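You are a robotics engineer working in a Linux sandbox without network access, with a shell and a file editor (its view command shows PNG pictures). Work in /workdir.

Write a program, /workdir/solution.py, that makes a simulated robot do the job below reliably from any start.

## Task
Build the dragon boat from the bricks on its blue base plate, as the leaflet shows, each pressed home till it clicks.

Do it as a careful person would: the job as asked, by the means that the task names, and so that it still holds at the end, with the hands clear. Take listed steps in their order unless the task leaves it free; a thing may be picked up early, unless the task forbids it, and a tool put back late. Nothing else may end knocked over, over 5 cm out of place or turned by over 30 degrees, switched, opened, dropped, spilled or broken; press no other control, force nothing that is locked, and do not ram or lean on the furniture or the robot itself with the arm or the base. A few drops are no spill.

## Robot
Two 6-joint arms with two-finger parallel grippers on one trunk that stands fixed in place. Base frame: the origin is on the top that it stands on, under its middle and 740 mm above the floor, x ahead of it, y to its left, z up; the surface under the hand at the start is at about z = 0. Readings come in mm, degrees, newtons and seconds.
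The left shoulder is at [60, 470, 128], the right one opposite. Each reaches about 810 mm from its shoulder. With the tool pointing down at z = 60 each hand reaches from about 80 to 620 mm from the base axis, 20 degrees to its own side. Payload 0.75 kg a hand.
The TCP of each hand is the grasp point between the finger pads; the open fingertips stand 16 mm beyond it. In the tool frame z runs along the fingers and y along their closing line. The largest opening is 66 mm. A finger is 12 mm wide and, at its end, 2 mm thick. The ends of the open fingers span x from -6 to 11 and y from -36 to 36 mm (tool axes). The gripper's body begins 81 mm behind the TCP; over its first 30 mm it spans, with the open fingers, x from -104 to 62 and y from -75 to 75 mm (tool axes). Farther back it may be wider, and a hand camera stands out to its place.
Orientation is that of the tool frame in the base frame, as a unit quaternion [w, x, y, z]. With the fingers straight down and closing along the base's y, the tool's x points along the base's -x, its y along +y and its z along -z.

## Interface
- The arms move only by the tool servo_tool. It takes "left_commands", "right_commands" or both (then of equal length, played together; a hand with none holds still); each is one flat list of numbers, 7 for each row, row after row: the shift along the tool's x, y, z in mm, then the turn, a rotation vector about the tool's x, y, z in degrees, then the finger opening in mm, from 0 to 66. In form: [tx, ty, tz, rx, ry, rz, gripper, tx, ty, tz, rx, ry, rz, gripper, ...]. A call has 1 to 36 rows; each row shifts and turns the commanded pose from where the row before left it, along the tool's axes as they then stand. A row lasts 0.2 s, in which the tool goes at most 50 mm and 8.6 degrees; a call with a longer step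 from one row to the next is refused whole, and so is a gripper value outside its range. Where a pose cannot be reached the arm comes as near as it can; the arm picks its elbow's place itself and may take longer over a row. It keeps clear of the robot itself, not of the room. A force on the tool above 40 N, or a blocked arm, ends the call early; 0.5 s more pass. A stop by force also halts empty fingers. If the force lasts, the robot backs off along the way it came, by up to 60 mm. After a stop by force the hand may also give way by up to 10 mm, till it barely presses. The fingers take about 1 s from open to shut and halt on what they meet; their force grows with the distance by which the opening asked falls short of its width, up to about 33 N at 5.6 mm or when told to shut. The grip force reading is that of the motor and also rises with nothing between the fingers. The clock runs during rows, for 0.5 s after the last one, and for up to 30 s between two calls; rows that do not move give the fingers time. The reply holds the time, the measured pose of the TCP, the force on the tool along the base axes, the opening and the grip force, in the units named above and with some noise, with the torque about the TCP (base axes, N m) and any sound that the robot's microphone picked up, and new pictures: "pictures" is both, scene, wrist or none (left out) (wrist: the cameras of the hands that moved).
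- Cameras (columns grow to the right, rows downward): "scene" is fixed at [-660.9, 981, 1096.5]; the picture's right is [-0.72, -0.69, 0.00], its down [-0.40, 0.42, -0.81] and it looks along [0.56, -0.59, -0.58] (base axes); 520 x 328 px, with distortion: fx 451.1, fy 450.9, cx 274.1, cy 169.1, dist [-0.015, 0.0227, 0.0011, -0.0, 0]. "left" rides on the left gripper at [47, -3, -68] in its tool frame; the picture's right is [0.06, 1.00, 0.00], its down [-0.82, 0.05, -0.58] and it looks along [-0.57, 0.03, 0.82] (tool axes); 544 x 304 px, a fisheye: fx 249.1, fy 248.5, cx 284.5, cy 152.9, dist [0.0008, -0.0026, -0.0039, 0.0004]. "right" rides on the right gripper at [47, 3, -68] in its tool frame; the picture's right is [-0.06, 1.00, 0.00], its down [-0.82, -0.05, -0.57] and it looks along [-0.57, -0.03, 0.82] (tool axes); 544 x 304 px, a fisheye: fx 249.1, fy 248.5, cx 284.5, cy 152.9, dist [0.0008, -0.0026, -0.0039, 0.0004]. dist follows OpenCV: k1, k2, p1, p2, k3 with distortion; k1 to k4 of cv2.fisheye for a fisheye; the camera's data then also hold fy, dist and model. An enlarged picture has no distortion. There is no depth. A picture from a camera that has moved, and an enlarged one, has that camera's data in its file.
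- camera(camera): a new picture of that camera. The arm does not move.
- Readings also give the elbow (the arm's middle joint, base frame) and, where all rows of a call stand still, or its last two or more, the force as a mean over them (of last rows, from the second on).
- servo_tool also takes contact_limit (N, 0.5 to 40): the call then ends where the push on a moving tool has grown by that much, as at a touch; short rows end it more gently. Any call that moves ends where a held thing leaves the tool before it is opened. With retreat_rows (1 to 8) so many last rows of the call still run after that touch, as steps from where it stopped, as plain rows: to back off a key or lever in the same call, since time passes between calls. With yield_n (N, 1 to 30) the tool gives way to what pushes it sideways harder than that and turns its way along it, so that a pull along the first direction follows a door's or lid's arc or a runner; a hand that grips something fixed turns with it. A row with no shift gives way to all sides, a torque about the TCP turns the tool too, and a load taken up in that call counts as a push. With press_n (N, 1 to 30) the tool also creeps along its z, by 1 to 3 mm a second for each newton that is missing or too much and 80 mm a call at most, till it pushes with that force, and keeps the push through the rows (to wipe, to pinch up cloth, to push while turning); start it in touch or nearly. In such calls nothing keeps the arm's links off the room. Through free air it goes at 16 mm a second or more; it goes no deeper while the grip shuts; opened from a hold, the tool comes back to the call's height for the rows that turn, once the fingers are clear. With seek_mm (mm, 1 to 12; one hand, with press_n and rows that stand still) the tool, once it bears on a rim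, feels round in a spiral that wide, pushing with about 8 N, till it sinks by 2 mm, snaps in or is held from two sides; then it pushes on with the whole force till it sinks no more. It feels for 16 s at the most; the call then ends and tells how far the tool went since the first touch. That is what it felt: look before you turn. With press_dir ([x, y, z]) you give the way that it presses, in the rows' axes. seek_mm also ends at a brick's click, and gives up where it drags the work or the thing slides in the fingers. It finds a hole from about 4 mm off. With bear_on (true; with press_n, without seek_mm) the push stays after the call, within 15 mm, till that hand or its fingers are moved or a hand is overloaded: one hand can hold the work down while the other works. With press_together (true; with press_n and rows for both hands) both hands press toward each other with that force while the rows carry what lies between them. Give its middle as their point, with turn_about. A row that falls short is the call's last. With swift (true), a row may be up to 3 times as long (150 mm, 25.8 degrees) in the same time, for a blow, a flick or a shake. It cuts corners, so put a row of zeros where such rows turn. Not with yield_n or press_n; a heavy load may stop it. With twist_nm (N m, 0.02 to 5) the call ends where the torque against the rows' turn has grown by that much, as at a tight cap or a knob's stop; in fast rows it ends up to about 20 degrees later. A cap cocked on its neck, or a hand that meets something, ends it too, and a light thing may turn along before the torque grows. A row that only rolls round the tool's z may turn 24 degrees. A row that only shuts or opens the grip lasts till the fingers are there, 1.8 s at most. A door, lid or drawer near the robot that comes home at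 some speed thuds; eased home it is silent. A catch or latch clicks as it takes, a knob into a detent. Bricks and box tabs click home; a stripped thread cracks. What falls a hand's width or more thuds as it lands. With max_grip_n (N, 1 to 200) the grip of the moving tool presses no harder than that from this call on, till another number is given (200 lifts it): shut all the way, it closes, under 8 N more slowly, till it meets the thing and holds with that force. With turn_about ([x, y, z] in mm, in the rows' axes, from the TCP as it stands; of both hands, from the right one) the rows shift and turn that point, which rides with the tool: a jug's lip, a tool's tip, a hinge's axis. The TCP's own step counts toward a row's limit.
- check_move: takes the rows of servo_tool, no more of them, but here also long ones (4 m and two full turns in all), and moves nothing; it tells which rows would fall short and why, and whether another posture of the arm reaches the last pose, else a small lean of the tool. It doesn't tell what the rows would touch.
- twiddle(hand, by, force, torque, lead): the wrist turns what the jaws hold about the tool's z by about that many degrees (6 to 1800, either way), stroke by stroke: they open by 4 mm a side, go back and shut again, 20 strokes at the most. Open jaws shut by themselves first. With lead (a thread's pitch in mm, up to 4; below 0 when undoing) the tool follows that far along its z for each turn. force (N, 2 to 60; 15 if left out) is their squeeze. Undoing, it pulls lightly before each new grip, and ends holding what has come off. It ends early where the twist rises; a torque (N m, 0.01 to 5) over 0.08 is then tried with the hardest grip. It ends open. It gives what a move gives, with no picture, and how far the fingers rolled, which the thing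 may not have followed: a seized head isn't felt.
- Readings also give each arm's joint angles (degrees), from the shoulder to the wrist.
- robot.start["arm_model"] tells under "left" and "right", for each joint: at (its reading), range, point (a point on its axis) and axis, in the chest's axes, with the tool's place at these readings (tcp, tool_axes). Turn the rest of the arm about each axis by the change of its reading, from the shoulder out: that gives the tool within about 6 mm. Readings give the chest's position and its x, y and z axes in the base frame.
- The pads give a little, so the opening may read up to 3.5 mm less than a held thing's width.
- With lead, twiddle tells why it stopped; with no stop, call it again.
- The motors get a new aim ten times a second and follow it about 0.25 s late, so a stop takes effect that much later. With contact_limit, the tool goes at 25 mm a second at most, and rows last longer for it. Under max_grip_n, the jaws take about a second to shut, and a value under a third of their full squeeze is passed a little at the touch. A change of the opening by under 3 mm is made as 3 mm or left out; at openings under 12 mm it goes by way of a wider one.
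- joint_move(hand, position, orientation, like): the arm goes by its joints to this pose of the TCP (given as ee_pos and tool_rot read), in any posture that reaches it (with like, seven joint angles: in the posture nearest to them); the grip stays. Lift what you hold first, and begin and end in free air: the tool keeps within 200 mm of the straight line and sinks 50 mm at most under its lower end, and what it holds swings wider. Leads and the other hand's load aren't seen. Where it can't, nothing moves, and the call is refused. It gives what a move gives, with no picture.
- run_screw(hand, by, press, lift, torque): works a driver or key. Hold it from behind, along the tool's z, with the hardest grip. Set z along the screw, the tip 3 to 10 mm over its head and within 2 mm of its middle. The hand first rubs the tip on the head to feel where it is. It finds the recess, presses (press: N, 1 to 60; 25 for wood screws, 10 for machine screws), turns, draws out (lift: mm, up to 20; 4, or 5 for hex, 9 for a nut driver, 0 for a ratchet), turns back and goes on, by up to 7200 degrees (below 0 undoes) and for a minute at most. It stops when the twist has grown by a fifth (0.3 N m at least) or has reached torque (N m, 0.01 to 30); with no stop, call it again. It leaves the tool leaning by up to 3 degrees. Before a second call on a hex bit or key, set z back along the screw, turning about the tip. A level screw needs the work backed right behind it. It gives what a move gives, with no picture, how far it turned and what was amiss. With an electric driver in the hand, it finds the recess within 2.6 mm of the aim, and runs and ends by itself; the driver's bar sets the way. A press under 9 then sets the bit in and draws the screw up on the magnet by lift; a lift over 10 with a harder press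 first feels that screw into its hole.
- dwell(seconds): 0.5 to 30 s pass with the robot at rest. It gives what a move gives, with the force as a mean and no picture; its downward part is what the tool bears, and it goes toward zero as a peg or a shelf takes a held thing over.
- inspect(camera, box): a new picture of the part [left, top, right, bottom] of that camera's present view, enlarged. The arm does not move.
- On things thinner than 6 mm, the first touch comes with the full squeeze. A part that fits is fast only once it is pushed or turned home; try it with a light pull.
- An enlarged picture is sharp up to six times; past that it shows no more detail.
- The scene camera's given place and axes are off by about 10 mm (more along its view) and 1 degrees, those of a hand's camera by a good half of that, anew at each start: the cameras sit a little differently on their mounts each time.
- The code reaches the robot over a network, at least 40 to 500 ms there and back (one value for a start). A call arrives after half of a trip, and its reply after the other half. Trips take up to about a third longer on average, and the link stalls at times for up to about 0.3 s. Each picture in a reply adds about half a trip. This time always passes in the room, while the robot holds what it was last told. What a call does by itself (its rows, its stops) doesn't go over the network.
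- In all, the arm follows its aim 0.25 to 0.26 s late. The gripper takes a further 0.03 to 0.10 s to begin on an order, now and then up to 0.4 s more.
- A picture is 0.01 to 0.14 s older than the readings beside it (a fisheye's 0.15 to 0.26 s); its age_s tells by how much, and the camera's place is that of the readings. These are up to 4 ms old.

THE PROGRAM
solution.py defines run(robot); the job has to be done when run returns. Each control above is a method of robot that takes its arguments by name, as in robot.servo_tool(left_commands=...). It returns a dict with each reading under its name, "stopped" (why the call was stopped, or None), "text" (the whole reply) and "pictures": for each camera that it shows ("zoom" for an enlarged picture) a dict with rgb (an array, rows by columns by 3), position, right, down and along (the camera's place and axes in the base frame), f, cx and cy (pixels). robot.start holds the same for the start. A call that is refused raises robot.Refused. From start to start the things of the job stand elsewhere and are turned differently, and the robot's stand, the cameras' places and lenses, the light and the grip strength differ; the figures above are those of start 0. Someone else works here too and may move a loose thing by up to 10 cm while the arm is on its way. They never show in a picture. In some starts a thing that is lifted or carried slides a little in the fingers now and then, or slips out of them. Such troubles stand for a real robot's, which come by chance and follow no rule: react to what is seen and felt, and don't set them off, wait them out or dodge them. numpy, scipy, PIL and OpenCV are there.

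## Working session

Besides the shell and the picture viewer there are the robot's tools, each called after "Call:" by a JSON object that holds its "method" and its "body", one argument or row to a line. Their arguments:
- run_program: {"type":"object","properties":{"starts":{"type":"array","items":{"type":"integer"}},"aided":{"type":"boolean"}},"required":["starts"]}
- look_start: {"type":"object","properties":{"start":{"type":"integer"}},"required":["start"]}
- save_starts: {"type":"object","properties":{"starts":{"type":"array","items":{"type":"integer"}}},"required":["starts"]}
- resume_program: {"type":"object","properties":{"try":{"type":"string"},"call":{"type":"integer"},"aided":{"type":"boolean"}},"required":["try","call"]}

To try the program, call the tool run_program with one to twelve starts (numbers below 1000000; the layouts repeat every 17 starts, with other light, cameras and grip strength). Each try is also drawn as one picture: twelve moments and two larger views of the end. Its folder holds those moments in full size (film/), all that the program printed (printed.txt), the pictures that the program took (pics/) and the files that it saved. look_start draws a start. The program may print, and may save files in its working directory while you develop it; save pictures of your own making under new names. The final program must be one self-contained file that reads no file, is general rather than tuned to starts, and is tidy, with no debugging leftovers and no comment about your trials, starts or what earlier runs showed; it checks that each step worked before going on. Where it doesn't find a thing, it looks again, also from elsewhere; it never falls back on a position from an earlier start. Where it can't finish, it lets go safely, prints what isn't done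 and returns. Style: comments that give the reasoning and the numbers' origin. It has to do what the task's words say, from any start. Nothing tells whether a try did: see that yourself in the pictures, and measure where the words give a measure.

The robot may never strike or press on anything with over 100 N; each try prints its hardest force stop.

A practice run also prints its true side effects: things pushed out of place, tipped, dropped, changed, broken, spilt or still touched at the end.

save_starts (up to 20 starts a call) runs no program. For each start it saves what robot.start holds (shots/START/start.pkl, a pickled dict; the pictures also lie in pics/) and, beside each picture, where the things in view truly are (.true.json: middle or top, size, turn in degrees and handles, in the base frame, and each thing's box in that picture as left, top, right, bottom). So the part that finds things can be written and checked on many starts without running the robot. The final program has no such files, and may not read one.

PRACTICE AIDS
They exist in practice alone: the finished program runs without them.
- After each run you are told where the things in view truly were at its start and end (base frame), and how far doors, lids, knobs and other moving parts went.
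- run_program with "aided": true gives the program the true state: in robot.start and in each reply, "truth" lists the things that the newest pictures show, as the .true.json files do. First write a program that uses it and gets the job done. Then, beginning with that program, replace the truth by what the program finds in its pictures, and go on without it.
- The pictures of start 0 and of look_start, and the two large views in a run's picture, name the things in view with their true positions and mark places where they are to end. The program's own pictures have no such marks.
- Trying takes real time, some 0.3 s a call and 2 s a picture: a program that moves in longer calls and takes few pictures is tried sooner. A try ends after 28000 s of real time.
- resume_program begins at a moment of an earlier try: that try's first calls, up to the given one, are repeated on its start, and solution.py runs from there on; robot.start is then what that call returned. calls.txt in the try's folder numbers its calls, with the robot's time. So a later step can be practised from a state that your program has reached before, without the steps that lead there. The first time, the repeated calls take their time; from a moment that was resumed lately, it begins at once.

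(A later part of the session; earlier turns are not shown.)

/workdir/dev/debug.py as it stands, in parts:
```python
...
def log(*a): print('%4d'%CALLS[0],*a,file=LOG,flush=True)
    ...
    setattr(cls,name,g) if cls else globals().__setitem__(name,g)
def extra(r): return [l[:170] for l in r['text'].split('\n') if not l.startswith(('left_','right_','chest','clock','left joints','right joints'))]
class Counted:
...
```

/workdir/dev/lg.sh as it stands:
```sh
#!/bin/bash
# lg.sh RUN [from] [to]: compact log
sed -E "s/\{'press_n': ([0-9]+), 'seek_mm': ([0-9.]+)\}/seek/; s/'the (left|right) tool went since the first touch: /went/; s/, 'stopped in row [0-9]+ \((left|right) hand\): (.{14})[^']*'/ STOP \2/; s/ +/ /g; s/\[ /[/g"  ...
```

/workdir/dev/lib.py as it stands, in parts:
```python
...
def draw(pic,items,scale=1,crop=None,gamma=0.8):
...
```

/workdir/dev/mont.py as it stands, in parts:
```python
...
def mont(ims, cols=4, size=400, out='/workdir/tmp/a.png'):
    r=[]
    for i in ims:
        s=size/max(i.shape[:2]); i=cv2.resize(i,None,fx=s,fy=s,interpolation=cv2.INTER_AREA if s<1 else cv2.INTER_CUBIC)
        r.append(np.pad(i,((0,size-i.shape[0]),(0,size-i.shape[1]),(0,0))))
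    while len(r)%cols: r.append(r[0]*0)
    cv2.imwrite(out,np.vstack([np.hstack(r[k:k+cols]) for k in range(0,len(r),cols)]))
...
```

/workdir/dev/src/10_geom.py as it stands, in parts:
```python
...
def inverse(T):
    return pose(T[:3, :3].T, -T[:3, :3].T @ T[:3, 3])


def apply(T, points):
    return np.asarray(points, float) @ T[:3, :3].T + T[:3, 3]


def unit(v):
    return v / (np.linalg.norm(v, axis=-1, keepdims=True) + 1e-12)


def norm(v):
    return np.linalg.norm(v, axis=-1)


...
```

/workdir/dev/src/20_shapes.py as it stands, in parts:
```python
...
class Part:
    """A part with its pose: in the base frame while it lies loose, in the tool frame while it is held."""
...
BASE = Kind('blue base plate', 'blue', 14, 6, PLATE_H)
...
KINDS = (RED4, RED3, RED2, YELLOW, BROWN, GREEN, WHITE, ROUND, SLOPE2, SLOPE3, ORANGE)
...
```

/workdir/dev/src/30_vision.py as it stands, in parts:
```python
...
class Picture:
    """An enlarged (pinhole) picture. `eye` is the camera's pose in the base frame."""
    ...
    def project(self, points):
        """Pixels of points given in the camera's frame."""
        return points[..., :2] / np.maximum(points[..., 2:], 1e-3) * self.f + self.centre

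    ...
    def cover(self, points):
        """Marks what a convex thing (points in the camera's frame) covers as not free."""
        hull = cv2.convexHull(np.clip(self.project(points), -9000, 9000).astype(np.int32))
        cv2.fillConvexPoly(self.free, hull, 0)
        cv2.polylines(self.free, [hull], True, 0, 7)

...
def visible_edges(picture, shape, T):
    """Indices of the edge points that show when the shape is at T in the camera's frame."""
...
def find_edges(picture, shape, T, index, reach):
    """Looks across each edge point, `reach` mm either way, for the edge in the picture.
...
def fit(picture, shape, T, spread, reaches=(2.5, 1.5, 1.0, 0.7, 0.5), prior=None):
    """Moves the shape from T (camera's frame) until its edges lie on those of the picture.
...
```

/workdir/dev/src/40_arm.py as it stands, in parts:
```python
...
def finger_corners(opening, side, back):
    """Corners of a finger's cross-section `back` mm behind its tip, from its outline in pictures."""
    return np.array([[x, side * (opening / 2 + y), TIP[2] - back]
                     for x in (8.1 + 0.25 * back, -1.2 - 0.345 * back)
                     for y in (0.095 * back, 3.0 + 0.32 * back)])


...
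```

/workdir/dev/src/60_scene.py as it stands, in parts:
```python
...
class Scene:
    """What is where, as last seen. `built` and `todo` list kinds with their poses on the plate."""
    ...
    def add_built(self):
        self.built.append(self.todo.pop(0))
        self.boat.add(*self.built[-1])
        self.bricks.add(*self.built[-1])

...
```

View /workdir/runs/020_start6/film.png

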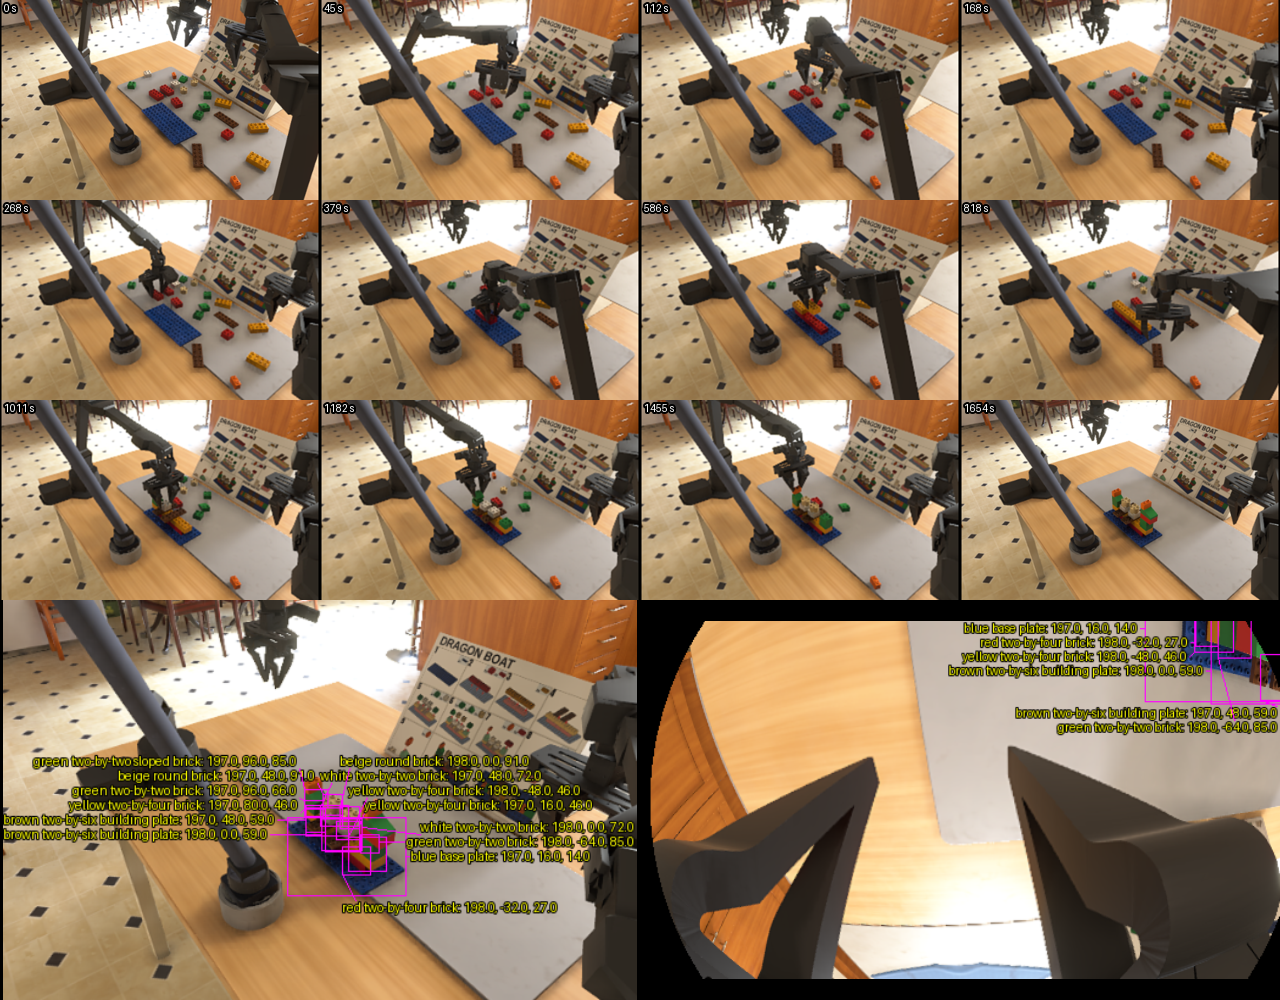

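```bash
cd /workdir && sed -i "s/'left joints','right joints'))/'left joints','right joints','stops so far'))/" dev/debug.py && for f in runs/020_*/log.txt; do sed -i -E "s/'stops so far: [0-9]+, the hardest at [0-9]+ N',? ?//; /send.*\[\]$/d; /send.*\['heard: click', \]$/d" $f; done; L(){ dev/lg.sh $1 $2 $3 | sed -E 's/ plate \[.*//; s/hand/h/' | cut -c1-150; echo; }; L 020_start0 459 516; L 020_start0 615 640;  L 020_start5 560 606; L 020_start3 639 665
```

```text
 459 held [0.1 0.2 0.2 0. -0. ] q 0.91 g 30.4
 459 press left green 2x2 brick
 462 rel [-2.4 3.3 29.1 0.7 0.7 -0.1] h [-0.1 0.2 -0.2 0.3 0. ] q 0.93 0.91
 467 rel [0.3 0.1 6.8 0. -0.2 -0. ] h [-0. 0.2 -0.1 0.3 0.1] q 0.93 0.94
 468 touch F [1.3, -3.1, 10.8]
 469 rel [1.2 1. 3.7 0. -0.2 -0. ] h [-0. 0.2 -0.1 0.3 0.2] q 0.93 0.93
 469 rub [-1.9 2.2] 0.0
 471 rel [0.8 0.7 3.7 -0.1 -0.1 -0.1] h [-0. 0.2 -0.1 0.3 0.3] q 0.92 0.91
 471 rub [-1.5 1.8] 0.1
 473 rel [0.7 0.6 3.7 -0.2 -0. -0. ] h [-0. 0.2 -0.1 0.3 0.3] q 0.93 0.92
 473 rub [-1.5 1.7] 0.0
 475 rel [0.7 0.6 3.7 -0.2 -0. -0. ] h [-0. 0.3 -0.1 0.3 0.3] q 0.93 0.92
 475 rub [-1.4 1.7] 0.0
 477 rel [0.7 0.5 3.7 -0.2 0. -0. ] h [-0. 0.3 -0.2 0.4 0.4] q 0.94 0.93
 481 rel [0.6 -0.4 8.1 0.2 -0.3 0.1] h [-0. 0.2 -0.1 0.4 0.3] q 0.94 0.94
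 482 touch F [-0.9, 1.1, 7.4]
 483 rel [0.7 -0. 3.7 0. -0.2 -0.1] h [-0. 0.2 -0.1 0.4 0.3] q 0.93 0.93
 483 rub [0.1 2. ] 0.1
 485 rel [0.7 0. 3.7 0.1 -0.1 -0. ] h [-0. 0.2 -0.1 0.4 0.3] q 0.93 0.92
 486 push 12 F [-0.4, 0.1, 20.1] dq [-1 -3 -3 1 5 -2] t968
 487 rel [0.7 0. 3.7 0.1 0.1 -0. ] h [-0. 0.2 -0.2 0.7 0.2] q 0.93 0.93
 488 push 18 F [-1.0, 1.2, 28.3] dq [0 -1 -5 -1 7 0] t971
 489 rel [0.7 0.1 3.5 -0. 0.5 -0.1] h [0.1 0.2 -0.2 1.4 0.3] q 0.92 0.93
 490 push 24 F [-0.6, -0.4, 34.1] dq [-1 -1 -4 1 6 -2] t974
 491 rel [0.7 0.1 3.4 0.1 0.7 -0.1] h [0.1 0.2 -0.3 2. 0.3] q 0.93 0.92
 492 push 29 F [0.1, -0.2, 36.9] dq [-2 -2 -4 3 7 -3] t976
 493 rel [0.6 0.1 3.3 0.1 0.8 -0. ] h [0.2 0.2 -0.5 2.8 0.5] q 0.93 0.91
 494 send {} t978 F [-0.5, 0.1, -0.6] g 30.4 ['stopped in row 4 (left h): the force on the tool passed its limit at 43 N (the readings are from after 
 494 push 33 F [-0.5, 0.1, -0.6] dq [-3 3 -10 4 16 -5] t978
 495 rel [-0.4 0.1 3.3 -0. 1. -0.1] h [0.3 0.2 -0.6 3. 0.5] q 0.92 0.91
 496 !! press_home the green 2x2 brick does not go home
 501 find_boat [229.8 -1.1 9.5 0.2 -0.3 -89.5]
 501 press left green 2x2 brick
 505 rel [1.4 1.5 34.8 0.1 -0.9 -0.6] h [0.2 0.2 -0.7 3. 0.5] q 0.93 0.95
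 508 rel [-0.4 0.4 8.2 0.2 -0.2 -0.2] h [0.2 0.2 -0.7 3. 0.5] q 0.95 0.92
 509 touch F [-0.4, 2.7, 3.6]
 510 rel [0.6 0.4 3.5 0. -0.1 0.4] h [0.2 0.2 -0.6 3. 0.5] q 0.93 0.93
 510 rub [-1.1 1.7] -0.4
 512 rel [-0.4 0. 2.8 -0.1 0.2 0.2] h [0.2 0.2 -0.6 3. 0.5] q 0.94 0.92
 513 push 12 {'click'} F [-0.8, 4.5, 12.5] dq [0 2 -2 0 4 -2] t1020
 514 rel [-0.4 0.1 -0.6 -0. 0.2 0. ] h [0.2 0.2 -0.6 3. 0.5] q 0.91 0.93
 516 rel [-0.4 0.1 -0.6 -0. 0.3 -0. ] h [0.3 0.2 -0.6 3. 0.5] q 0.91 0.93

 615 held [-0.3 0.1 0.6 -0.4 -0.2] q 0.90 g 30.4
 615 press right green 2x2 brick
 619 rel [-0.9 2. 31.9 0.5 0.6 0.2] h [-0.2 0. 0.5 -0.4 -0.3] q 0.89 0.82
 621 rel [-0.7 1.2 8.4 0.2 -0.1 0.1] h [-0.2 0. 0.5 -0.4 -0.3] q 0.92 0.84
 622 touch F [-0.2, -0.9, 7.0]
 623 rel [-0.5 0.6 3.3 0.2 0.6 -0.1] h [-0.2 0. 0.5 -0.5 -0.2] q 0.92 0.81
 623 rub [-1.6 -1.3] 0.1
 625 rel [-0.4 0.6 3.3 -0.1 0.6 -0.2] h [-0.2 0. 0.5 -0.5 -0.2] q 0.93 0.85
 625 rub [-1.7 -1.2] 0.2
 627 rel [-0.4 0.6 3.2 -0.1 0.5 0.1] h [-0.2 0. 0.5 -0.5 -0.3] q 0.92 0.82
 628 push 12 F [-0.8, -3.9, 18.8] dq [-1 -6 3 3 -1 -2] t1246
 629 rel [-0.4 0.6 3.2 -0. 0.4 -0. ] h [-0.2 0. 0.5 -0.6 -0.3] q 0.92 0.82
 630 push 18 F [-0.6, -1.2, 24.2] dq [0 -4 1 1 1 1] t1249
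 631 rel [-0.5 0.6 3.1 0.1 0. -0. ] h [-0.3 0. 0.4 -0.9 -0.2] q 0.93 0.83
 632 push 24 F [-0.2, -0.3, 31.1] dq [0 -3 -1 1 3 1] t1252
 633 rel [-0.5 0.5 3.1 0. -0.1 0. ] h [-0.3 0. 0.3 -1.3 -0.1] q 0.94 0.83
 634 push 29 F [0.4, 0.2, 39.2] dq [1 -2 -2 0 5 1] t1255
 635 rel [-0.5 0.5 3.1 0.1 -0.1 0.1] h [-0.3 0. 0.3 -1.4 -0.1] q 0.94 0.83
 636 send {} t1257 F [-0.3, -0.6, 0.3] g 30.4 ['stopped in row 3 (right h): the force on the tool passed its limit at 41 N (the readings are from afte
 636 push 33 F [-0.3, -0.6, 0.3] dq [1 -2 -3 0 7 1] t1257
 637 rel [-0.4 0.5 3.1 0. -0.1 0.1] h [-0.3 0. 0.3 -1.5 -0. ] q 0.94 0.83
 638 !! press_home the green 2x2 brick does not go home

 561 rel [-1.2 -0.2 12.1 -0.1 -0.9 0.2] h [1.1 -0.1 1. -0.3 0.1] q 0.88 0.81
 564 rel [0.9 -1.9 7.8 -0.2 -0.1 0.2] h [1.1 -0.1 1. -0.4 0.1] q 0.88 0.82
 566 rel [-0.1 -0.4 7.3 0.1 0. 0.1] h [1.1 -0.1 1.1 -0.4 0.1] q 0.87 0.80
 567 touch F [-2.4, -3.1, 5.1]
 568 rel [1.2 -1.1 3.3 -0.1 0.2 0. ] h [1.1 -0.1 1.1 -0.3 0.2] q 0.88 0.83
 568 rub [2. 2.2] -0.0
 570 rel [0.1 -0.4 3.1 0.2 0.4 -0.2] h [1. -0.1 1.1 -0.4 0.1] q 0.87 0.81
 571 push 12 F [-1.5, -4.4, 16.6] dq [0 -3 -2 -2 2 3] t1076
 572 rel [0.1 -0.4 3.2 0.1 0.1 -0.1] h [1. -0.2 1.1 -0.4 0.1] q 0.90 0.82
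 573 push 18 F [-0.5, -0.4, 23.7] dq [-1 -2 -4 1 3 0] t1078
 574 rel [-0. -0.4 3.2 -0.1 0.3 -0.2] h [1.1 -0.1 1. -0.3 0.1] q 0.89 0.80
 575 push 24 F [0.6, 0.7, 29.4] dq [-1 -4 0 1 -1 0] t1081
 576 rel [0. -0.4 3.2 -0. 0.3 -0.2] h [1.1 -0.1 1. -0.4 0.1] q 0.89 0.80
 577 push 29 F [0.3, 1.1, 35.8] dq [-1 -3 -2 0 1 1] t1084
 578 rel [0. -0.4 3.1 -0.1 0.4 -0.2] h [1. -0.1 1. -0.3 0.3] q 0.89 0.79
 579 push 33 F [-0.3, 0.1, 36.6] dq [-1 -4 -1 2 0 -1] t1086
 580 rel [0.1 -0.4 3.1 -0.1 0.4 -0.2] h [1. -0.1 1. -0.4 0.3] q 0.89 0.80
 581 !! press_home the green 2x2 brick does not go home
 586 find_boat [209.5 12.4 9.5 0.2 -0. -90.7]
 586 press right green 2x2 brick
 590 rel [1.8 -1.1 30.6 -0.1 0.2 -0.3] h [1.1 -0.1 0.9 -0.3 0.3] q 0.88 0.81
 593 rel [1. -0.9 8.1 -0. 0.2 0.1] h [1.1 -0.1 0.9 -0.3 0.3] q 0.89 0.82
 594 touch F [-1.3, -3.3, 0.3]
 595 rel [-0.2 0.2 3.2 -0. -0.1 0.1] h [1.1 -0.1 0.9 -0.3 0.3] q 0.87 0.81
 596 push 12 F [1.4, 2.2, 18.7] dq [-1 -1 -4 -1 1 -1] t1124
 597 rel [-0.5 0.5 3.1 0.1 0.2 0. ] h [1. -0.1 1. -0.4 0.4] q 0.90 0.81
 598 push 18 F [-0.3, -0.2, 24.1] dq [-1 -1 -4 0 1 -1] t1126
 599 rel [-0.6 0.5 3.1 0.1 0.3 -0.1] h [1. -0.1 0.9 -0.5 0.4] q 0.89 0.81
 600 push 24 F [0.7, 0.6, 28.9] dq [-1 0 -5 0 2 0] t1129
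 601 rel [-0.5 0.5 3.1 0. 0.3 -0.1] h [1. -0.1 0.9 -0.6 0.5] q 0.88 0.82
 602 push 29 F [1.5, 2.8, 36.3] dq [-1 -1 -4 0 2 0] t1131
 603 rel [-0.5 0.5 3.1 0. 0.3 -0. ] h [1. -0.1 0.9 -0.7 0.6] q 0.89 0.80
 604 push 33 F [0.2, 0.8, 39.1] dq [-1 -1 -4 1 1 -1] t1134
 605 rel [-0.5 0.5 3.1 0. 0.2 -0.1] h [1. -0.1 0.7 -0.8 0.6] q 0.90 0.79
 606 !! press_home the green 2x2 brick does not go home

 639 held [-1.3 0.8 0.4 -0.2 -0.5] q 0.88 g 30.4
 639 press right green 2x2 brick
 644 rel [1.2 0. 27.9 0.1 0.9 -0.3] h [-1.3 0.8 3.3 0.3 -0.1] q 0.83 0.89
 647 rel [1.2 0.5 6.1 -0.1 -0.2 -0. ] h [-1.3 0.9 3.3 0.3 0. ] q 0.87 0.91
 648 touch F [-0.5, -1.8, 5.2]
 649 rel [1.6 0.2 3.2 -0.2 0. -0. ] h [-1.3 0.9 3.4 0.3 0.1] q 0.84 0.90
 649 rub [-0.3 2.9] 0.0
 651 rel [0.7 0. 2.3 -0.4 0.2 0.3] h [-1.3 0.9 3.4 0.3 0.2] q 0.85 0.89
 652 push 12 F [0.1, 0.8, 11.5] dq [1 0 0 1 0 -2] t1401
 653 rel [0.7 0. -0.6 -0.2 0.1 0.2] h [-1.3 0.9 3.3 0.4 0.2] q 0.83 0.89
 654 push 18 F [-1.0, 0.7, 19.4] dq [1 1 1 2 -1 -1] t1404
 655 rel [0.8 0. -0.9 -0.2 0. 0.2] h [-1.3 0.9 3.3 0.4 0.2] q 0.84 0.89
 656 push 24 F [-1.7, -1.5, 22.2] dq [1 1 1 2 -1 -1] t1408
 657 rel [0.8 0. -0.9 -0.2 0. 0.2] h [-1.3 0.9 3.3 0.4 0.2] q 0.85 0.89
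 658 push 29 F [-0.6, 0.6, 29.3] dq [1 0 1 2 -1 -1] t1411
 659 rel [0.7 0. -0.9 -0.2 0.1 0.2] h [-1.3 0.9 3.3 0.4 0.2] q 0.85 0.89
 660 push 33 F [-0.4, 0.5, 32.7] dq [1 0 1 2 -2 -2] t1414
 661 rel [0.8 0. -0.9 -0.2 0.1 0.2] h [-1.3 0.9 3.3 0.4 0.2] q 0.86 0.90
 662 !! press_home the green 2x2 brick does not go home
```

```bash
cd /workdir && cat > tmp/rub.py <<'E'
import re,glob,sys,numpy as np
np.set_printoptions(precision=1,suppress=True,linewidth=200)
def vec(l,k=0): return np.array(re.split('[, ]+',re.findall(r'\[([^\]]+)\]',l)[k].strip()),float)
T=[];R=[];S=[]
for f in sorted(glob.glob('runs/%s*/log.txt'%sys.argv[1])):
    L=[l for l in open(f) if len(l.split())>1 and l.split()[1] in('rel','touch','rub','push','press','BUILT')]
    for i,l in enumerate(L[:-2]):
        w=l.split()
        if w[1]=='press': side=w[2]; kind=' '.join(w[3:5])
        if w[1]=='touch': F=vec(l)[2]; T.append((side=='left',F,*vec(L[i-1])[:3],*vec(L[i+1])[:3]))
        if w[1]=='rub' and 'rel' in L[i+1]:
            a,b=vec(L[i-1]),vec(L[i+1]); u=-a[:2]/np.linalg.norm(a[:2]); R.append((side=='left',F,np.linalg.norm(a[:2]),(b-a)[:2]@u,(b-a)[:2]@[-u[1],u[0]],b[2]-a[2],abs(u[0])))
        if w[1]=='BUILT': S.append((kind,side,vec(L[i-1]),vec(l)))
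T=np.array(T);R=np.array(R)
for s in (1,0):
    t=T[T[:,0]==s]; print('touch',s,len(t),'mean',t.mean(0),'sd',t.std(0))
for lo,hi in((-5,3),(3,6),(6,9),(9,20)):
    r=R[(R[:,1]>lo)&(R[:,1]<=hi)&(R[:,5]>-0.4)]; print('rub F',lo,hi,len(r),'of',((R[:,1]>lo)&(R[:,1]<=hi)).sum(),r.mean(0),r.std(0))
for k in sorted({(s[0],s[1]) for s in S}):
    v=np.array([np.r_[s[2],s[3]] for s in S if s[:2]==k]); print(k,len(v),'held',np.round(v.mean(0)[:3],2).tolist(),v.std(0)[:3],'free',np.round(v.mean(0)[6:9],2).tolist())
E
python tmp/rub.py 020; L(){ dev/lg.sh $1 $2 $3 | sed -E 's/ plate \[.*//; s/hand/h/' | cut -c1-120; echo; }; L 020_start2 530 553;  L 020_start2 970 993; L 020_start6 908 922; L 020_start5 412 421; L 020_start2 292 307
```

```text
touch 1 50 mean [1.  4.3 0.6 0.4 7.  0.2 0.3 3.6] sd [0.  2.9 1.  0.5 1.  0.6 0.6 0.5]
touch 0 58 mean [0.  4.  1.1 0.1 7.2 0.6 0.2 3.8] sd [0.  2.4 1.4 0.9 1.  1.  1.1 0.6]
rub F -5 3 40 of 50 [ 0.6  1.   1.1  1.2 -0.  -0.   0.7] [0.5 1.7 0.6 1.  0.4 0.4 0.3]
rub F 3 6 31 of 52 [ 0.   4.5  1.6  0.6 -0.  -0.   0.7] [0.2 0.9 0.5 0.7 0.3 0.1 0.4]
rub F 6 9 20 of 40 [ 0.2  7.5  1.2  0.2 -0.1 -0.   0.8] [0.4 0.5 0.5 0.4 0.2 0.1 0.2]
rub F 9 20 7 of 10 [ 0.6 10.2  1.   0.2 -0.1  0.   0.7] [0.5 0.7 0.2 0.2 0.3 0.1 0.1]
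('beige round', 'left') 4 held [-0.08, 0.05, -0.1] [0.1 0.1 0.1] free [0.05, 0.02, 0.1]
('brown 2x6', 'right') 12 held [-0.03, -0.06, -0.11] [0.1 0.1 0.1] free [0.03, -0.01, -0.28]
('green 2x2', 'left') 9 held [-0.39, -0.04, -0.63] [0.3 0.1 0.1] free [-0.28, -0.02, -0.81]
('green 2x2', 'right') 3 held [0.13, -0.1, -0.47] [0.3 0.  0.3] free [0.1, -0.03, -0.63]
('green 2x3', 'right') 1 held [0.8, 0.1, -0.1] [0. 0. 0.] free [0.3, 0.0, -0.4]
('orange 1x2', 'left') 1 held [-0.3, -0.3, -1.1] [0. 0. 0.] free [-0.1, 0.0, -0.6]
('red 2x2', 'right') 6 held [0.1, 0.03, -0.33] [0.4 0.  0.2] free [-0.27, -0.02, 0.03]
('red 2x3', 'left') 1 held [0.2, 0.0, -0.5] [0. 0. 0.] free [0.1, 0.1, -0.6]
('red 2x4', 'left') 12 held [-0.09, 0.0, -0.13] [0.2 0.  0.1] free [-0.08, -0.01, -0.1]
('white 2x2', 'left') 9 held [-0.28, -0.01, -0.37] [0.2 0.1 0.1] free [-0.19, -0.03, -0.4]
('white 2x2', 'right') 1 held [0.3, 0.0, -0.4] [0. 0. 0.] free [0.2, 0.0, -0.3]
('yellow 2x4', 'left') 3 held [-0.13, 0.0, -0.13] [0.2 0.  0.1] free [-0.1, 0.0, -0.17]
('yellow 2x4', 'right') 15 held [0.04, 0.03, -0.13] [0.2 0.  0.1] free [-0.01, -0.03, -0.16]
 530 rel [-0.1 -0.1 0. 0.1 0.2 0. ] h [0.6 -0.2 -0.6 1.2 0.5] q 0.90 0.89
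 532 rel [-0.1 -0. -0.1 -0.2 0.1 0.1] h [0.6 -0.2 -0.6 1.2 0.5] q 0.89 0.90
 535 BUILT 7 [-0.2 0.2 -1.4 -1.1 1.4 0.4] 0.18
 535 take right brown 2x6
 551 send {} t940 F [5.2, 5.9, 1.6] g 30.7 ['heard: pop']
 553 held [-0.3 -0.2 0.2 0. -0. ] q 0.87 g 30.7
 553 press right brown 2x6 plate

 974 held [-0.3 0.4 -0.3 0.1 0. ] q 0.90 g 30.4
 974 press left orange 1x2 brick
 976 rel [-1.6 2.3 27. 0.3 0.3 0. ] h [-0.2 0.4 -0.1 -0.5 0.1] q 0.90 0.87
 980 rel [0.8 1.1 6.5 0.1 -0. -0.1] h [-0.2 0.4 -0.2 -0.5 0.1] q 0.89 0.88
 981 touch F [1.8, -2.6, 0.4]
 982 rel [0.7 0. 2.9 -0.1 -0.2 0.2] h [-0.2 0.5 -0.1 -0.4 0.1] q 0.88 0.88
 983 push 12 F [-1.8, 2.7, 19.6] dq [0 -3 -1 -1 3 0] t1698
 984 rel [0.5 -0. 2.7 0. -0.2 -0.1] h [-0.2 0.5 -0.1 -0.4 0.1] q 0.88 0.89
 985 push 18 F [-2.2, 2.6, 28.7] dq [-1 -3 -1 0 2 0] t1701
 986 rel [0.5 -0. 2.6 0. -0.2 -0.1] h [-0.2 0.5 -0.1 -0.4 0.2] q 0.89 0.88
 987 push 24 F [-0.7, 1.9, 30.1] dq [0 -3 0 -1 1 1] t1703
 988 rel [0.5 -0. 2.5 0. -0.1 -0.1] h [-0.1 0.5 -0. -0.3 0.2] q 0.87 0.89
 989 push 29 F [-0.7, 0.4, 36.5] dq [0 -2 -1 -1 3 0] t1706
 990 rel [0.5 0. 2.6 0. 0.4 -0. ] h [-0.1 0.5 -0.3 0.3 0.3] q 0.91 0.89
 991 send {} t1707 F [-0.6, 0.0, 1.2] g 30.4 ['stopped in row 4 (left h): the force on the tool passed its limit at 42 N
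 991 push 33 F [-0.6, 0.0, 1.2] dq [-2 1 -7 3 9 -2] t1707
 992 rel [0.5 -0. 2.5 0.1 0.5 0.1] h [-0. 0.5 -0.2 0.5 0.3] q 0.88 0.89
 993 !! press_home the orange 1x2 brick does not go home

 908 rel [1.9 0.7 31.4 0.6 0.4 -0. ] h [0.3 0.5 0. 0.3 -0.1] q 0.80 0.82
 910 rel [0.5 0.5 9.1 0.4 0.2 -0.1] h [0.3 0.5 0. 0.3 -0.1] q 0.82 0.82
 911 touch F [-2.5, -1.4, 2.9]
 912 rel [1.1 0. 3.3 -0.1 0.1 -0.1] h [0.3 0.5 0. 0.3 -0.2] q 0.85 0.82
 912 rub [-0.1 2.4] 0.1
 914 rel [0.4 0. 3. 0.1 0.1 -0.1] h [0.3 0.5 0. 0.3 -0.2] q 0.83 0.83
 915 push 12 F [-0.4, 1.5, 16.0] dq [2 -3 1 0 2 2] t1588
 916 rel [0.5 0. 2.4 0.1 0.1 -0.1] h [0.3 0.5 0. 0.2 -0.2] q 0.84 0.83
 917 send {} t1590 F [-1.1, -2.9, 17.0] g 30.4 ['heard: click, pop', ]
 917 push 18 {'pop', 'click'} F [-1.1, -2.9, 17.0] dq [2 -1 2 0 0 3] t1590
 918 rel [0.9 0.1 -0.2 -0.1 -0.4 -0. ] h [0.2 0.5 -0.1 -0. -0.1] q 0.84 0.82
 920 rel [0.8 0.1 -0.1 -0.1 -0.4 0. ] h [0.2 0.5 -0.1 -0. -0.1] q 0.84 0.81

 412 rel [-0.4 -0.8 7.7 -0.3 -0.2 0.1] h [-0.4 -0.2 1. 0.2 -0.1] q 0.88 0.88
 413 touch F [0.1, 0.4, 5.2]
 414 rel [0.1 -0.1 2.9 0. 0.2 -0.1] h [-0.3 -0.2 0.9 0.2 -0.1] q 0.89 0.85
 415 push 12 {'click'} F [-1.9, -3.7, 13.5] dq [0 1 -1 -1 1 -1] t799
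 416 rel [0.1 -0.1 -0.2 -0. -0. 0.1] h [-0.3 -0.2 0.9 0.1 -0.1] q 0.87 0.84
 418 rel [0.1 -0.1 -0.3 -0.1 -0.1 0. ] h [-0.3 -0.2 1. 0.1 -0.1] q 0.88 0.85
 419 send {} t804 F [-0.2, 0.7, 0.3] g 35.5 ['heard: pop']
 421 BUILT 8 [0.3 -0.1 -0.3 -0.5 -0.5 -0. ] 0.93
 421 take left green 2x2 brick [351.7 291.1 7.4 0.5 -0.3 165.5] grip [0. 0. 7. 0. -0. 180.]

 292 rel [2.3 -0. 3.9 0. -0.4 -0. ] h [-1. -0.2 -0.9 -0.5 -0.1] q 0.90 0.89
 292 rub [-0. 3.6] 0.0
 294 rel [0.7 0.5 3.8 0.1 0. 0. ] h [-1. -0.2 -0.9 -0.5 -0.1] q 0.90 0.92
 294 rub [-1.2 1.8] -0.0
 296 rel [0.5 0.5 3.7 0.1 0.2 -0.1] h [-1. -0.2 -0.9 -0.5 -0.1] q 0.89 0.93
 297 push 12 F [-2.5, -3.1, 13.9] dq [0 -3 -1 1 0 0] t569
 298 rel [0.4 0.5 3.7 0.2 0.1 -0. ] h [-1. -0.2 -0.9 -0.6 -0.1] q 0.89 0.93
 299 push 18 F [-2.3, -6.1, 18.2] dq [0 -3 -1 0 0 0] t571
 300 rel [0.4 0.5 3.8 0.2 0.2 -0. ] h [-1. -0.2 -1. -0.8 -0.1] q 0.87 0.90
 301 push 24 F [0.1, 2.1, 26.9] dq [1 -3 -1 0 0 0] t574
 302 rel [0.4 0.5 3.7 0.2 0.2 -0. ] h [-1. -0.2 -1. -0.8 -0.1] q 0.87 0.92
 303 push 29 F [-2.3, -5.5, 28.8] dq [0 -5 2 0 -2 0] t576
 304 rel [0.4 0.5 3.7 0.2 0.2 -0. ] h [-1. -0.2 -1. -0.9 -0.1] q 0.87 0.93
 305 push 33 F [-2.7, -4.7, 31.3] dq [0 -3 0 0 -1 0] t578
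 306 rel [0.4 0.5 3.7 0.2 0.2 -0. ] h [-1. -0.2 -1. -0.9 -0.1] q 0.88 0.92
 307 !! press_home the yellow 2x4 brick does not go home
```

```bash
cd /workdir && cat dev/lib.py; cat dev/mont.py; ls runs/020_start2/p05[2-6]*; L(){ dev/lg.sh $1 $2 $3 | cut -c1-150; echo; }; L 020_start2 522 560; L 020_start10 535 560; L 020_start3 80 100; L 020_start6 345 362; cd runs; python ../dev/mont.py 4 400 020_start2/p0532.jpg 020_start2/p0535.jpg 020_start2/p0549.jpg 020_start2/p0553.jpg 020_start10/p0550.jpg 020_start10/p0559.jpg 020_start3/p0091.jpg 020_start6/p0356.jpg 2>&1 | tail -1
```

```text
import glob,pickle,sys,time,json
exec(''.join(open(f).read() for f in sorted(glob.glob('/workdir/dev/src/[1-8]*.py'))))
sys.path.insert(0,'/workdir/dev')
from mont import mont
np.set_printoptions(precision=2,suppress=True,linewidth=200)
def draw(pic,items,scale=1,crop=None,gamma=0.8):
    im=np.clip((pic.rgb[...,::-1]/255.)**gamma*255,0,255).astype(np.uint8)
    im=cv2.resize(im,None,fx=scale,fy=scale,interpolation=cv2.INTER_CUBIC); allp=[]
    for it in items:
        sh,T=it[:2]; idx=visible_edges(pic,sh,T); uv=(pic.project(apply(T,sh.points[idx]))+0.5)*scale-0.5; allp.append(uv)
        for u in uv: cv2.circle(im,tuple((u*16).astype(int)),10,(255,0,255) if getattr(sh,'colour','')not in('red','blue') else (0,255,255),-1,cv2.LINE_AA,4)
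    if crop:
        uv=np.vstack(allp); a=np.maximum(uv.min(0)-crop,0).astype(int); b=(uv.max(0)+crop).astype(int); im=im[a[1]:b[1],a[0]:b[0]]
    return im
import cv2, numpy as np, sys
def mont(ims, cols=4, size=400, out='/workdir/tmp/a.png'):
    r=[]
    for i in ims:
        s=size/max(i.shape[:2]); i=cv2.resize(i,None,fx=s,fy=s,interpolation=cv2.INTER_AREA if s<1 else cv2.INTER_CUBIC)
        r.append(np.pad(i,((0,size-i.shape[0]),(0,size-i.shape[1]),(0,0))))
    while len(r)%cols: r.append(r[0]*0)
    cv2.imwrite(out,np.vstack([np.hstack(r[k:k+cols]) for k in range(0,len(r),cols)]))
if __name__=='__main__':
    mont([cv2.imread(f) for f in sys.argv[3:]],int(sys.argv[1]),int(sys.argv[2]))
def scatter(x,y,c=None,size=300,title=''):
    im=np.full((size,size,3),255,np.uint8); x=np.asarray(x,float); y=np.asarray(y,float)
    x0,x1,y0,y1=x.min(),x.max()+1e-9,y.min(),y.max()+1e-9
    P=lambda a,b:(int(15+(a-x0)/(x1-x0)*(size-30)),int(size-15-(b-y0)/(y1-y0)*(size-45)))
    cv2.line(im,P(x0,0),P(x1,0),(200,200,200)); cv2.line(im,P(0,y0),P(0,y1),(200,200,200))
    cols=[(255,0,0),(0,0,255),(0,160,0),(0,0,0),(200,0,200),(0,170,200)]
    for i,(a,b) in enumerate(zip(x,y)): cv2.circle(im,P(a,b),2,cols[int(c[i])%6] if c is not None else cols[0],-1)
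    cv2.putText(im,'%s x %.2f..%.2f y %.2f..%.2f'%(title,x0,x1,y0,y1),(3,14),0,0.4,(0,0,0))
    return im
runs/020_start2/p0520.jpg
runs/020_start2/p0522.jpg
runs/020_start2/p0524.jpg
runs/020_start2/p0526.jpg
runs/020_start2/p0528.jpg
runs/020_start2/p0530.jpg
runs/020_start2/p0532.jpg
runs/020_start2/p0535.jpg
runs/020_start2/p0539.jpg
runs/020_start2/p0540.jpg
runs/020_start2/p0544.jpg
runs/020_start2/p0550.jpg
runs/020_start2/p0553.jpg
runs/020_start2/p0557.jpg
runs/020_start2/p0561.jpg
runs/020_start2/p0563.jpg
runs/020_start2/p0565.jpg
runs/020_start2/p0567.jpg
runs/020_start2/p0569.jpg
 522 rel [1. -0.7 4.1 0.1 0.1 0.1] hand [0.6 -0.2 -0.6 1.1 0.5] q 0.89 0.90 plate [225.4 1.9 9.5 -88.3]
 522 rub [-2.1 1.4] -0.1
 524 rel [0.8 -0.5 4. 0.1 0. 0.2] hand [0.6 -0.2 -0.6 1.2 0.5] q 0.90 0.89 plate [225.4 2. 9.5 -88.3]
 524 rub [-2. 1.1] -0.2
 526 rel [0.8 -0.3 4. 0. 0.1 0.2] hand [0.6 -0.2 -0.6 1.2 0.5] q 0.89 0.89 plate [225.3 1.9 9.5 -88.3]
 526 rub [-2. 0.7] -0.2
 528 rel [-0.1 0. 3.3 -0. 0.1 0.2] hand [0.6 -0.2 -0.6 1.2 0.5] q 0.90 0.90 plate [225.4 1.9 9.4 -88.3]
 529 push 12 {'click'} F [-2.9, -2.8, 11.0] dq [2 0 0 2 0 1] t902
 530 rel [-0.1 -0.1 0. 0.1 0.2 0. ] hand [0.6 -0.2 -0.6 1.2 0.5] q 0.90 0.89 plate [225.7 1.9 9.5 -88.3]
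 532 rel [-0.1 -0. -0.1 -0.2 0.1 0.1] hand [0.6 -0.2 -0.6 1.2 0.5] q 0.89 0.90 plate [226.1 1.6 9.7 -88.2]
 535 BUILT 7 [-0.2 0.2 -1.4 -1.1 1.4 0.4] 0.18
 535 take right brown 2x6 plate [426.9 -40.4 8.9 1.8 -1.5 -179.6] grip [0. 0. 2.5 0. -0. 180. ]
 551 send {} t940 F [5.2, 5.9, 1.6] g 30.7 ['heard: pop']
 553 held [-0.3 -0.2 0.2 0. -0. ] q 0.87 g 30.7
 553 press right brown 2x6 plate
 557 rel [1.8 31.5 30. 0. -1.4 4.1] hand [-0.4 -0.3 0.2 -0.1 -0.2] q 0.89 0.88 plate [227.4 -31.6 9.9 -92.4]

 546 held [1.3 0.1 -0.2 -0.1 -0. ] q 0.74 g 30.7
 546 press left white 2x2 brick
 550 !! watch the boat is not where it was seen
 555 find_boat [219.3 -2.4 9.1 -0.4 0.1 -90.2]
 555 press left white 2x2 brick
 559 !! watch the boat is not where it was seen

 87 survey 20 missing []
 87 take left red 2x4 brick [300.3 363. 8.9 -0.3 -0.5 144.9] grip [0. 0. 7. 0. -0. 180.]
 91 !! take the red 2x4 brick is not where it was seen
 96 find_boat [203.1 -3.8 8.7 0.3 0.1 -89.2]
 96 search red 2x4 brick

 356 !! take the yellow 2x4 brick is not where it was seen
 361 find_boat [195.1 25.1 9.1 -0. 0.1 -90.1]
 361 search yellow 2x4 brick

AttributeError: 'NoneType' object has no attribute 'shape'
```

```bash
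cd /workdir; cat >> dev/lib.py <<'E'
KN={k.name:k for k in KINDS+(BASE,)}
def load(run,n):
    """Picture n of a run, with its record and a Scene as it then was."""
    if run not in METAS: METAS[run]=pickle.load(open('/workdir/runs/%s/meta.pkl'%run,'rb'))
    m=METAS[run][n]; e=m['eye']
    p=Picture(dict(rgb=cv2.imread('/workdir/runs/%s/p%04d.jpg'%(run,n))[...,::-1].copy(),f=m['f'],cx=m['c'][0],cy=m['c'][1],right=e[:3,0],down=e[:3,1],along=e[:3,2],position=e[:3,3]))
    for side in (1,-1): p.cover(apply(inverse(m['mount']),np.vstack([finger_corners(m['opening'],side,b) for b in (0,60)])))
    sc=Scene(); sc.plate=m['plate']; sc.mat=m['mat']; sc.loose=[Part(KN[k],T) for k,T in m['loose']]
    for _ in range(m['built']): sc.add_built()
    return p,m,sc
METAS={}
def show(run,n,scale=1):
    p,m,sc=load(run,n); E=inverse(p.eye)
    items=[(q.kind,E@q.T) for q in sc.loose]+([(sc.boat,E@sc.plate)] if sc.plate is not None else [])
    if m['load'] and m['load'][0] in KN: items.append((KN[m['load'][0]],inverse(m['mount'])@m['load'][1]))
    im=draw(p,items,scale); cv2.putText(im,'%s %d'%(run,n),(5,20),0,0.6,(0,0,255),2); return im
E
cat > dev/show.py <<'E'
# show.py cols size run:n,n ...
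import sys; sys.path.insert(0,'/workdir/dev')
from lib import *
mont([show(a.split(':')[0],int(n)) for a in sys.argv[3:] for n in a.split(':')[1].split(',')],int(sys.argv[1]),int(sys.argv[2]))
E
python dev/show.py 4 400 020_start2:532,535,550,557 020_start10:550,559 020_start3:91 020_start6:356
```

```text
(no output)
```

View /workdir/tmp/a.png

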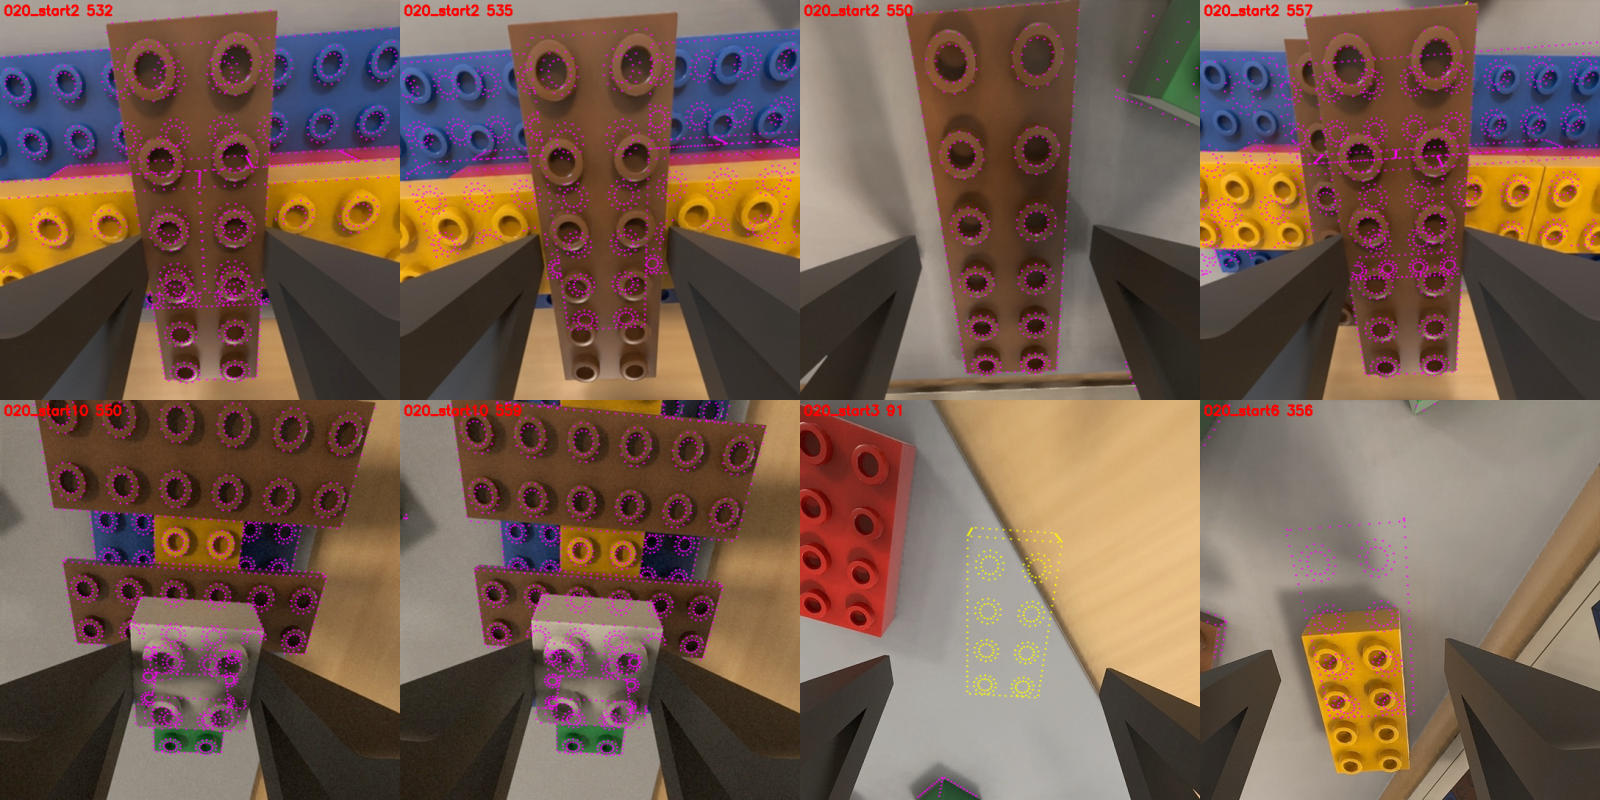

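```bash
cd /workdir; cat > tmp/res.py <<'E'
import sys,re; sys.path.insert(0,'dev')
from lib import *
import collections
def seated(pat):
    for f in sorted(glob.glob('runs/%s*/log.txt'%pat)):
        run=f.split('/')[1]; L=[l.split() for l in open(f)]
        for i,w in enumerate(L):
            if len(w)>1 and w[1]=='BUILT' and float(w[-1])>0.7:
                j=i-1
                while L[j][1]!='rel': j-=1
                yield run,int(L[j][0]),int(w[0])
if __name__=='__main__':
  G=collections.defaultdict(list)
  for run,n0,n1 in seated('020'):
    for n in (n0,n1):
        p,m,sc=load(run,n)
        if n==n0: sc.add_built()
        kind,slot=sc.built[-1]
        T,q=fit(p,sc.boat,inverse(p.eye)@sc.plate,(5,5,5,3,3,3))
        if q<0.7: continue
        X=T@slot; idx=visible_edges(p,kind,X); pts,ac,off,st=find_edges(p,kind,X,idx,0.6)
        rim=kind.bright[idx].any(1); eye=inverse(X)[:3,3]; rays=unit(eye-kind.points[idx])
        fa,fb=(kind.face_a[idx]*rays).sum(1),(kind.face_b[idx]*rays).sum(1)
        r=norm((kind.points[idx][:,None]-kind.studs)).min(1)
        out=np.where(rim[:,None],kind.bright[idx]*np.where(r<3.5,1,-1)[:,None],kind.face_a[idx]+kind.face_b[idx])
        sg=np.sign(((p.project(pts+0.1*out@X[:3,:3].T)-p.project(pts))*ac).sum(1))
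        res=off*pts[:,2]/p.f*sg
        toward=(out*rays).sum(1)
        for k in range(len(idx)):
            if st[k]<0.6: continue
            if rim[k]: c=('hole' if r[k]<3.5 else 'rim')+('_near' if toward[k]>0.2 else '_far' if toward[k]<-0.2 else '_side')
            else:
                z=kind.points[idx[k],2]; c=('bottom' if z<0.1 else 'top' if z>kind.height-0.1 else 'vert')+('_sil' if min(fa[k],fb[k])<0 else '_in')
            G[kind.name,c].append(res[k])
  cs=sorted({c for _,c in G}); print(' '*18,*['%10s'%c for c in cs])
  for k in sorted({k for k,_ in G}): print('%18s'%k,*['%5.2f(%3d)'%(np.median(G[k,c]),min(999,len(G[k,c]))) if len(G[k,c])>8 else ' '*10 for c in cs])
E
python tmp/res.py; python - <<'E'
import sys; sys.path.insert(0,'/workdir/dev')
from lib import *
ims=[]
for run,n in (('020_start0',516),('020_start6',843),('020_start6',920)):
    p,m,sc=load(run,n); sc.add_built(); kind,slot=sc.built[-1]
    T,q=fit(p,sc.boat,inverse(p.eye)@sc.plate,(5,5,5,3,3,3)); ims.append(draw(p,[(kind,T@slot)],4,crop=40))
mont(ims,3,600)
E
```

```text
                   bottom_sil   hole_far  hole_near  hole_side    rim_far   rim_near   rim_side     top_in    top_sil    vert_in   vert_sil
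 beige round brick -0.10( 50)  0.06(157)  0.02(144) -0.04(131) -0.09(145) -0.04(123)  0.04(123)  0.07( 35) -0.02( 52)                      
   brown 2x6 plate             0.05(999)  0.00(892)  0.02(999) -0.06(986) -0.07(838) -0.09(999)  0.05(131) -0.11(999)                      
   green 2x2 brick -0.12(236) -0.01(416)  0.03(362) -0.02(321) -0.09(293) -0.04(327)  0.01(292) -0.12(240) -0.15(524)            -0.20(279)
   green 2x2 slope -0.04( 48)  0.04( 45)  0.02( 41) -0.07( 26) -0.01( 25) -0.10( 33)  0.10( 28)  0.16( 32) -0.17( 73) -0.34( 45) -0.00( 63)
   green 2x3 slope -0.11( 24) -0.05( 17)  0.13( 16)  0.03( 17) -0.12( 13)  0.06( 14) -0.04( 16)  0.00( 32) -0.21( 16)            -0.04( 95)
  orange 1x2 brick  0.19( 48) -0.33( 41)  0.43( 37) -0.02( 29) -0.44( 28)  0.28( 28) -0.00( 27) -0.00( 43) -0.41( 64)             0.02( 49)
     red 2x2 brick -0.18(102)  0.02(257)  0.01(218) -0.00(189) -0.03(169) -0.06(202) -0.02(169) -0.17(144) -0.02(314)            -0.08(120)
     red 2x3 brick -0.03( 24) -0.03( 61)  0.03( 58) -0.04( 45) -0.04( 38) -0.07( 51)  0.05( 42) -0.15( 24) -0.26( 78)            -0.07( 28)
     red 2x4 brick -0.14(146)  0.01(959)  0.02(790) -0.00(923) -0.04(814) -0.06(716) -0.05(870) -0.11(288) -0.02(999)            -0.21(175)
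   white 2x2 brick -0.16(240)  0.04(416)  0.04(363)  0.01(325) -0.10(315) -0.02(298)  0.02(292) -0.07(240) -0.06(525)            -0.17(280)
  yellow 2x4 brick -0.11(215)  0.04(999)  0.00(999)  0.01(999) -0.05(999) -0.06(999)  0.01(999) -0.16(429) -0.05(999)            -0.15(255)
```

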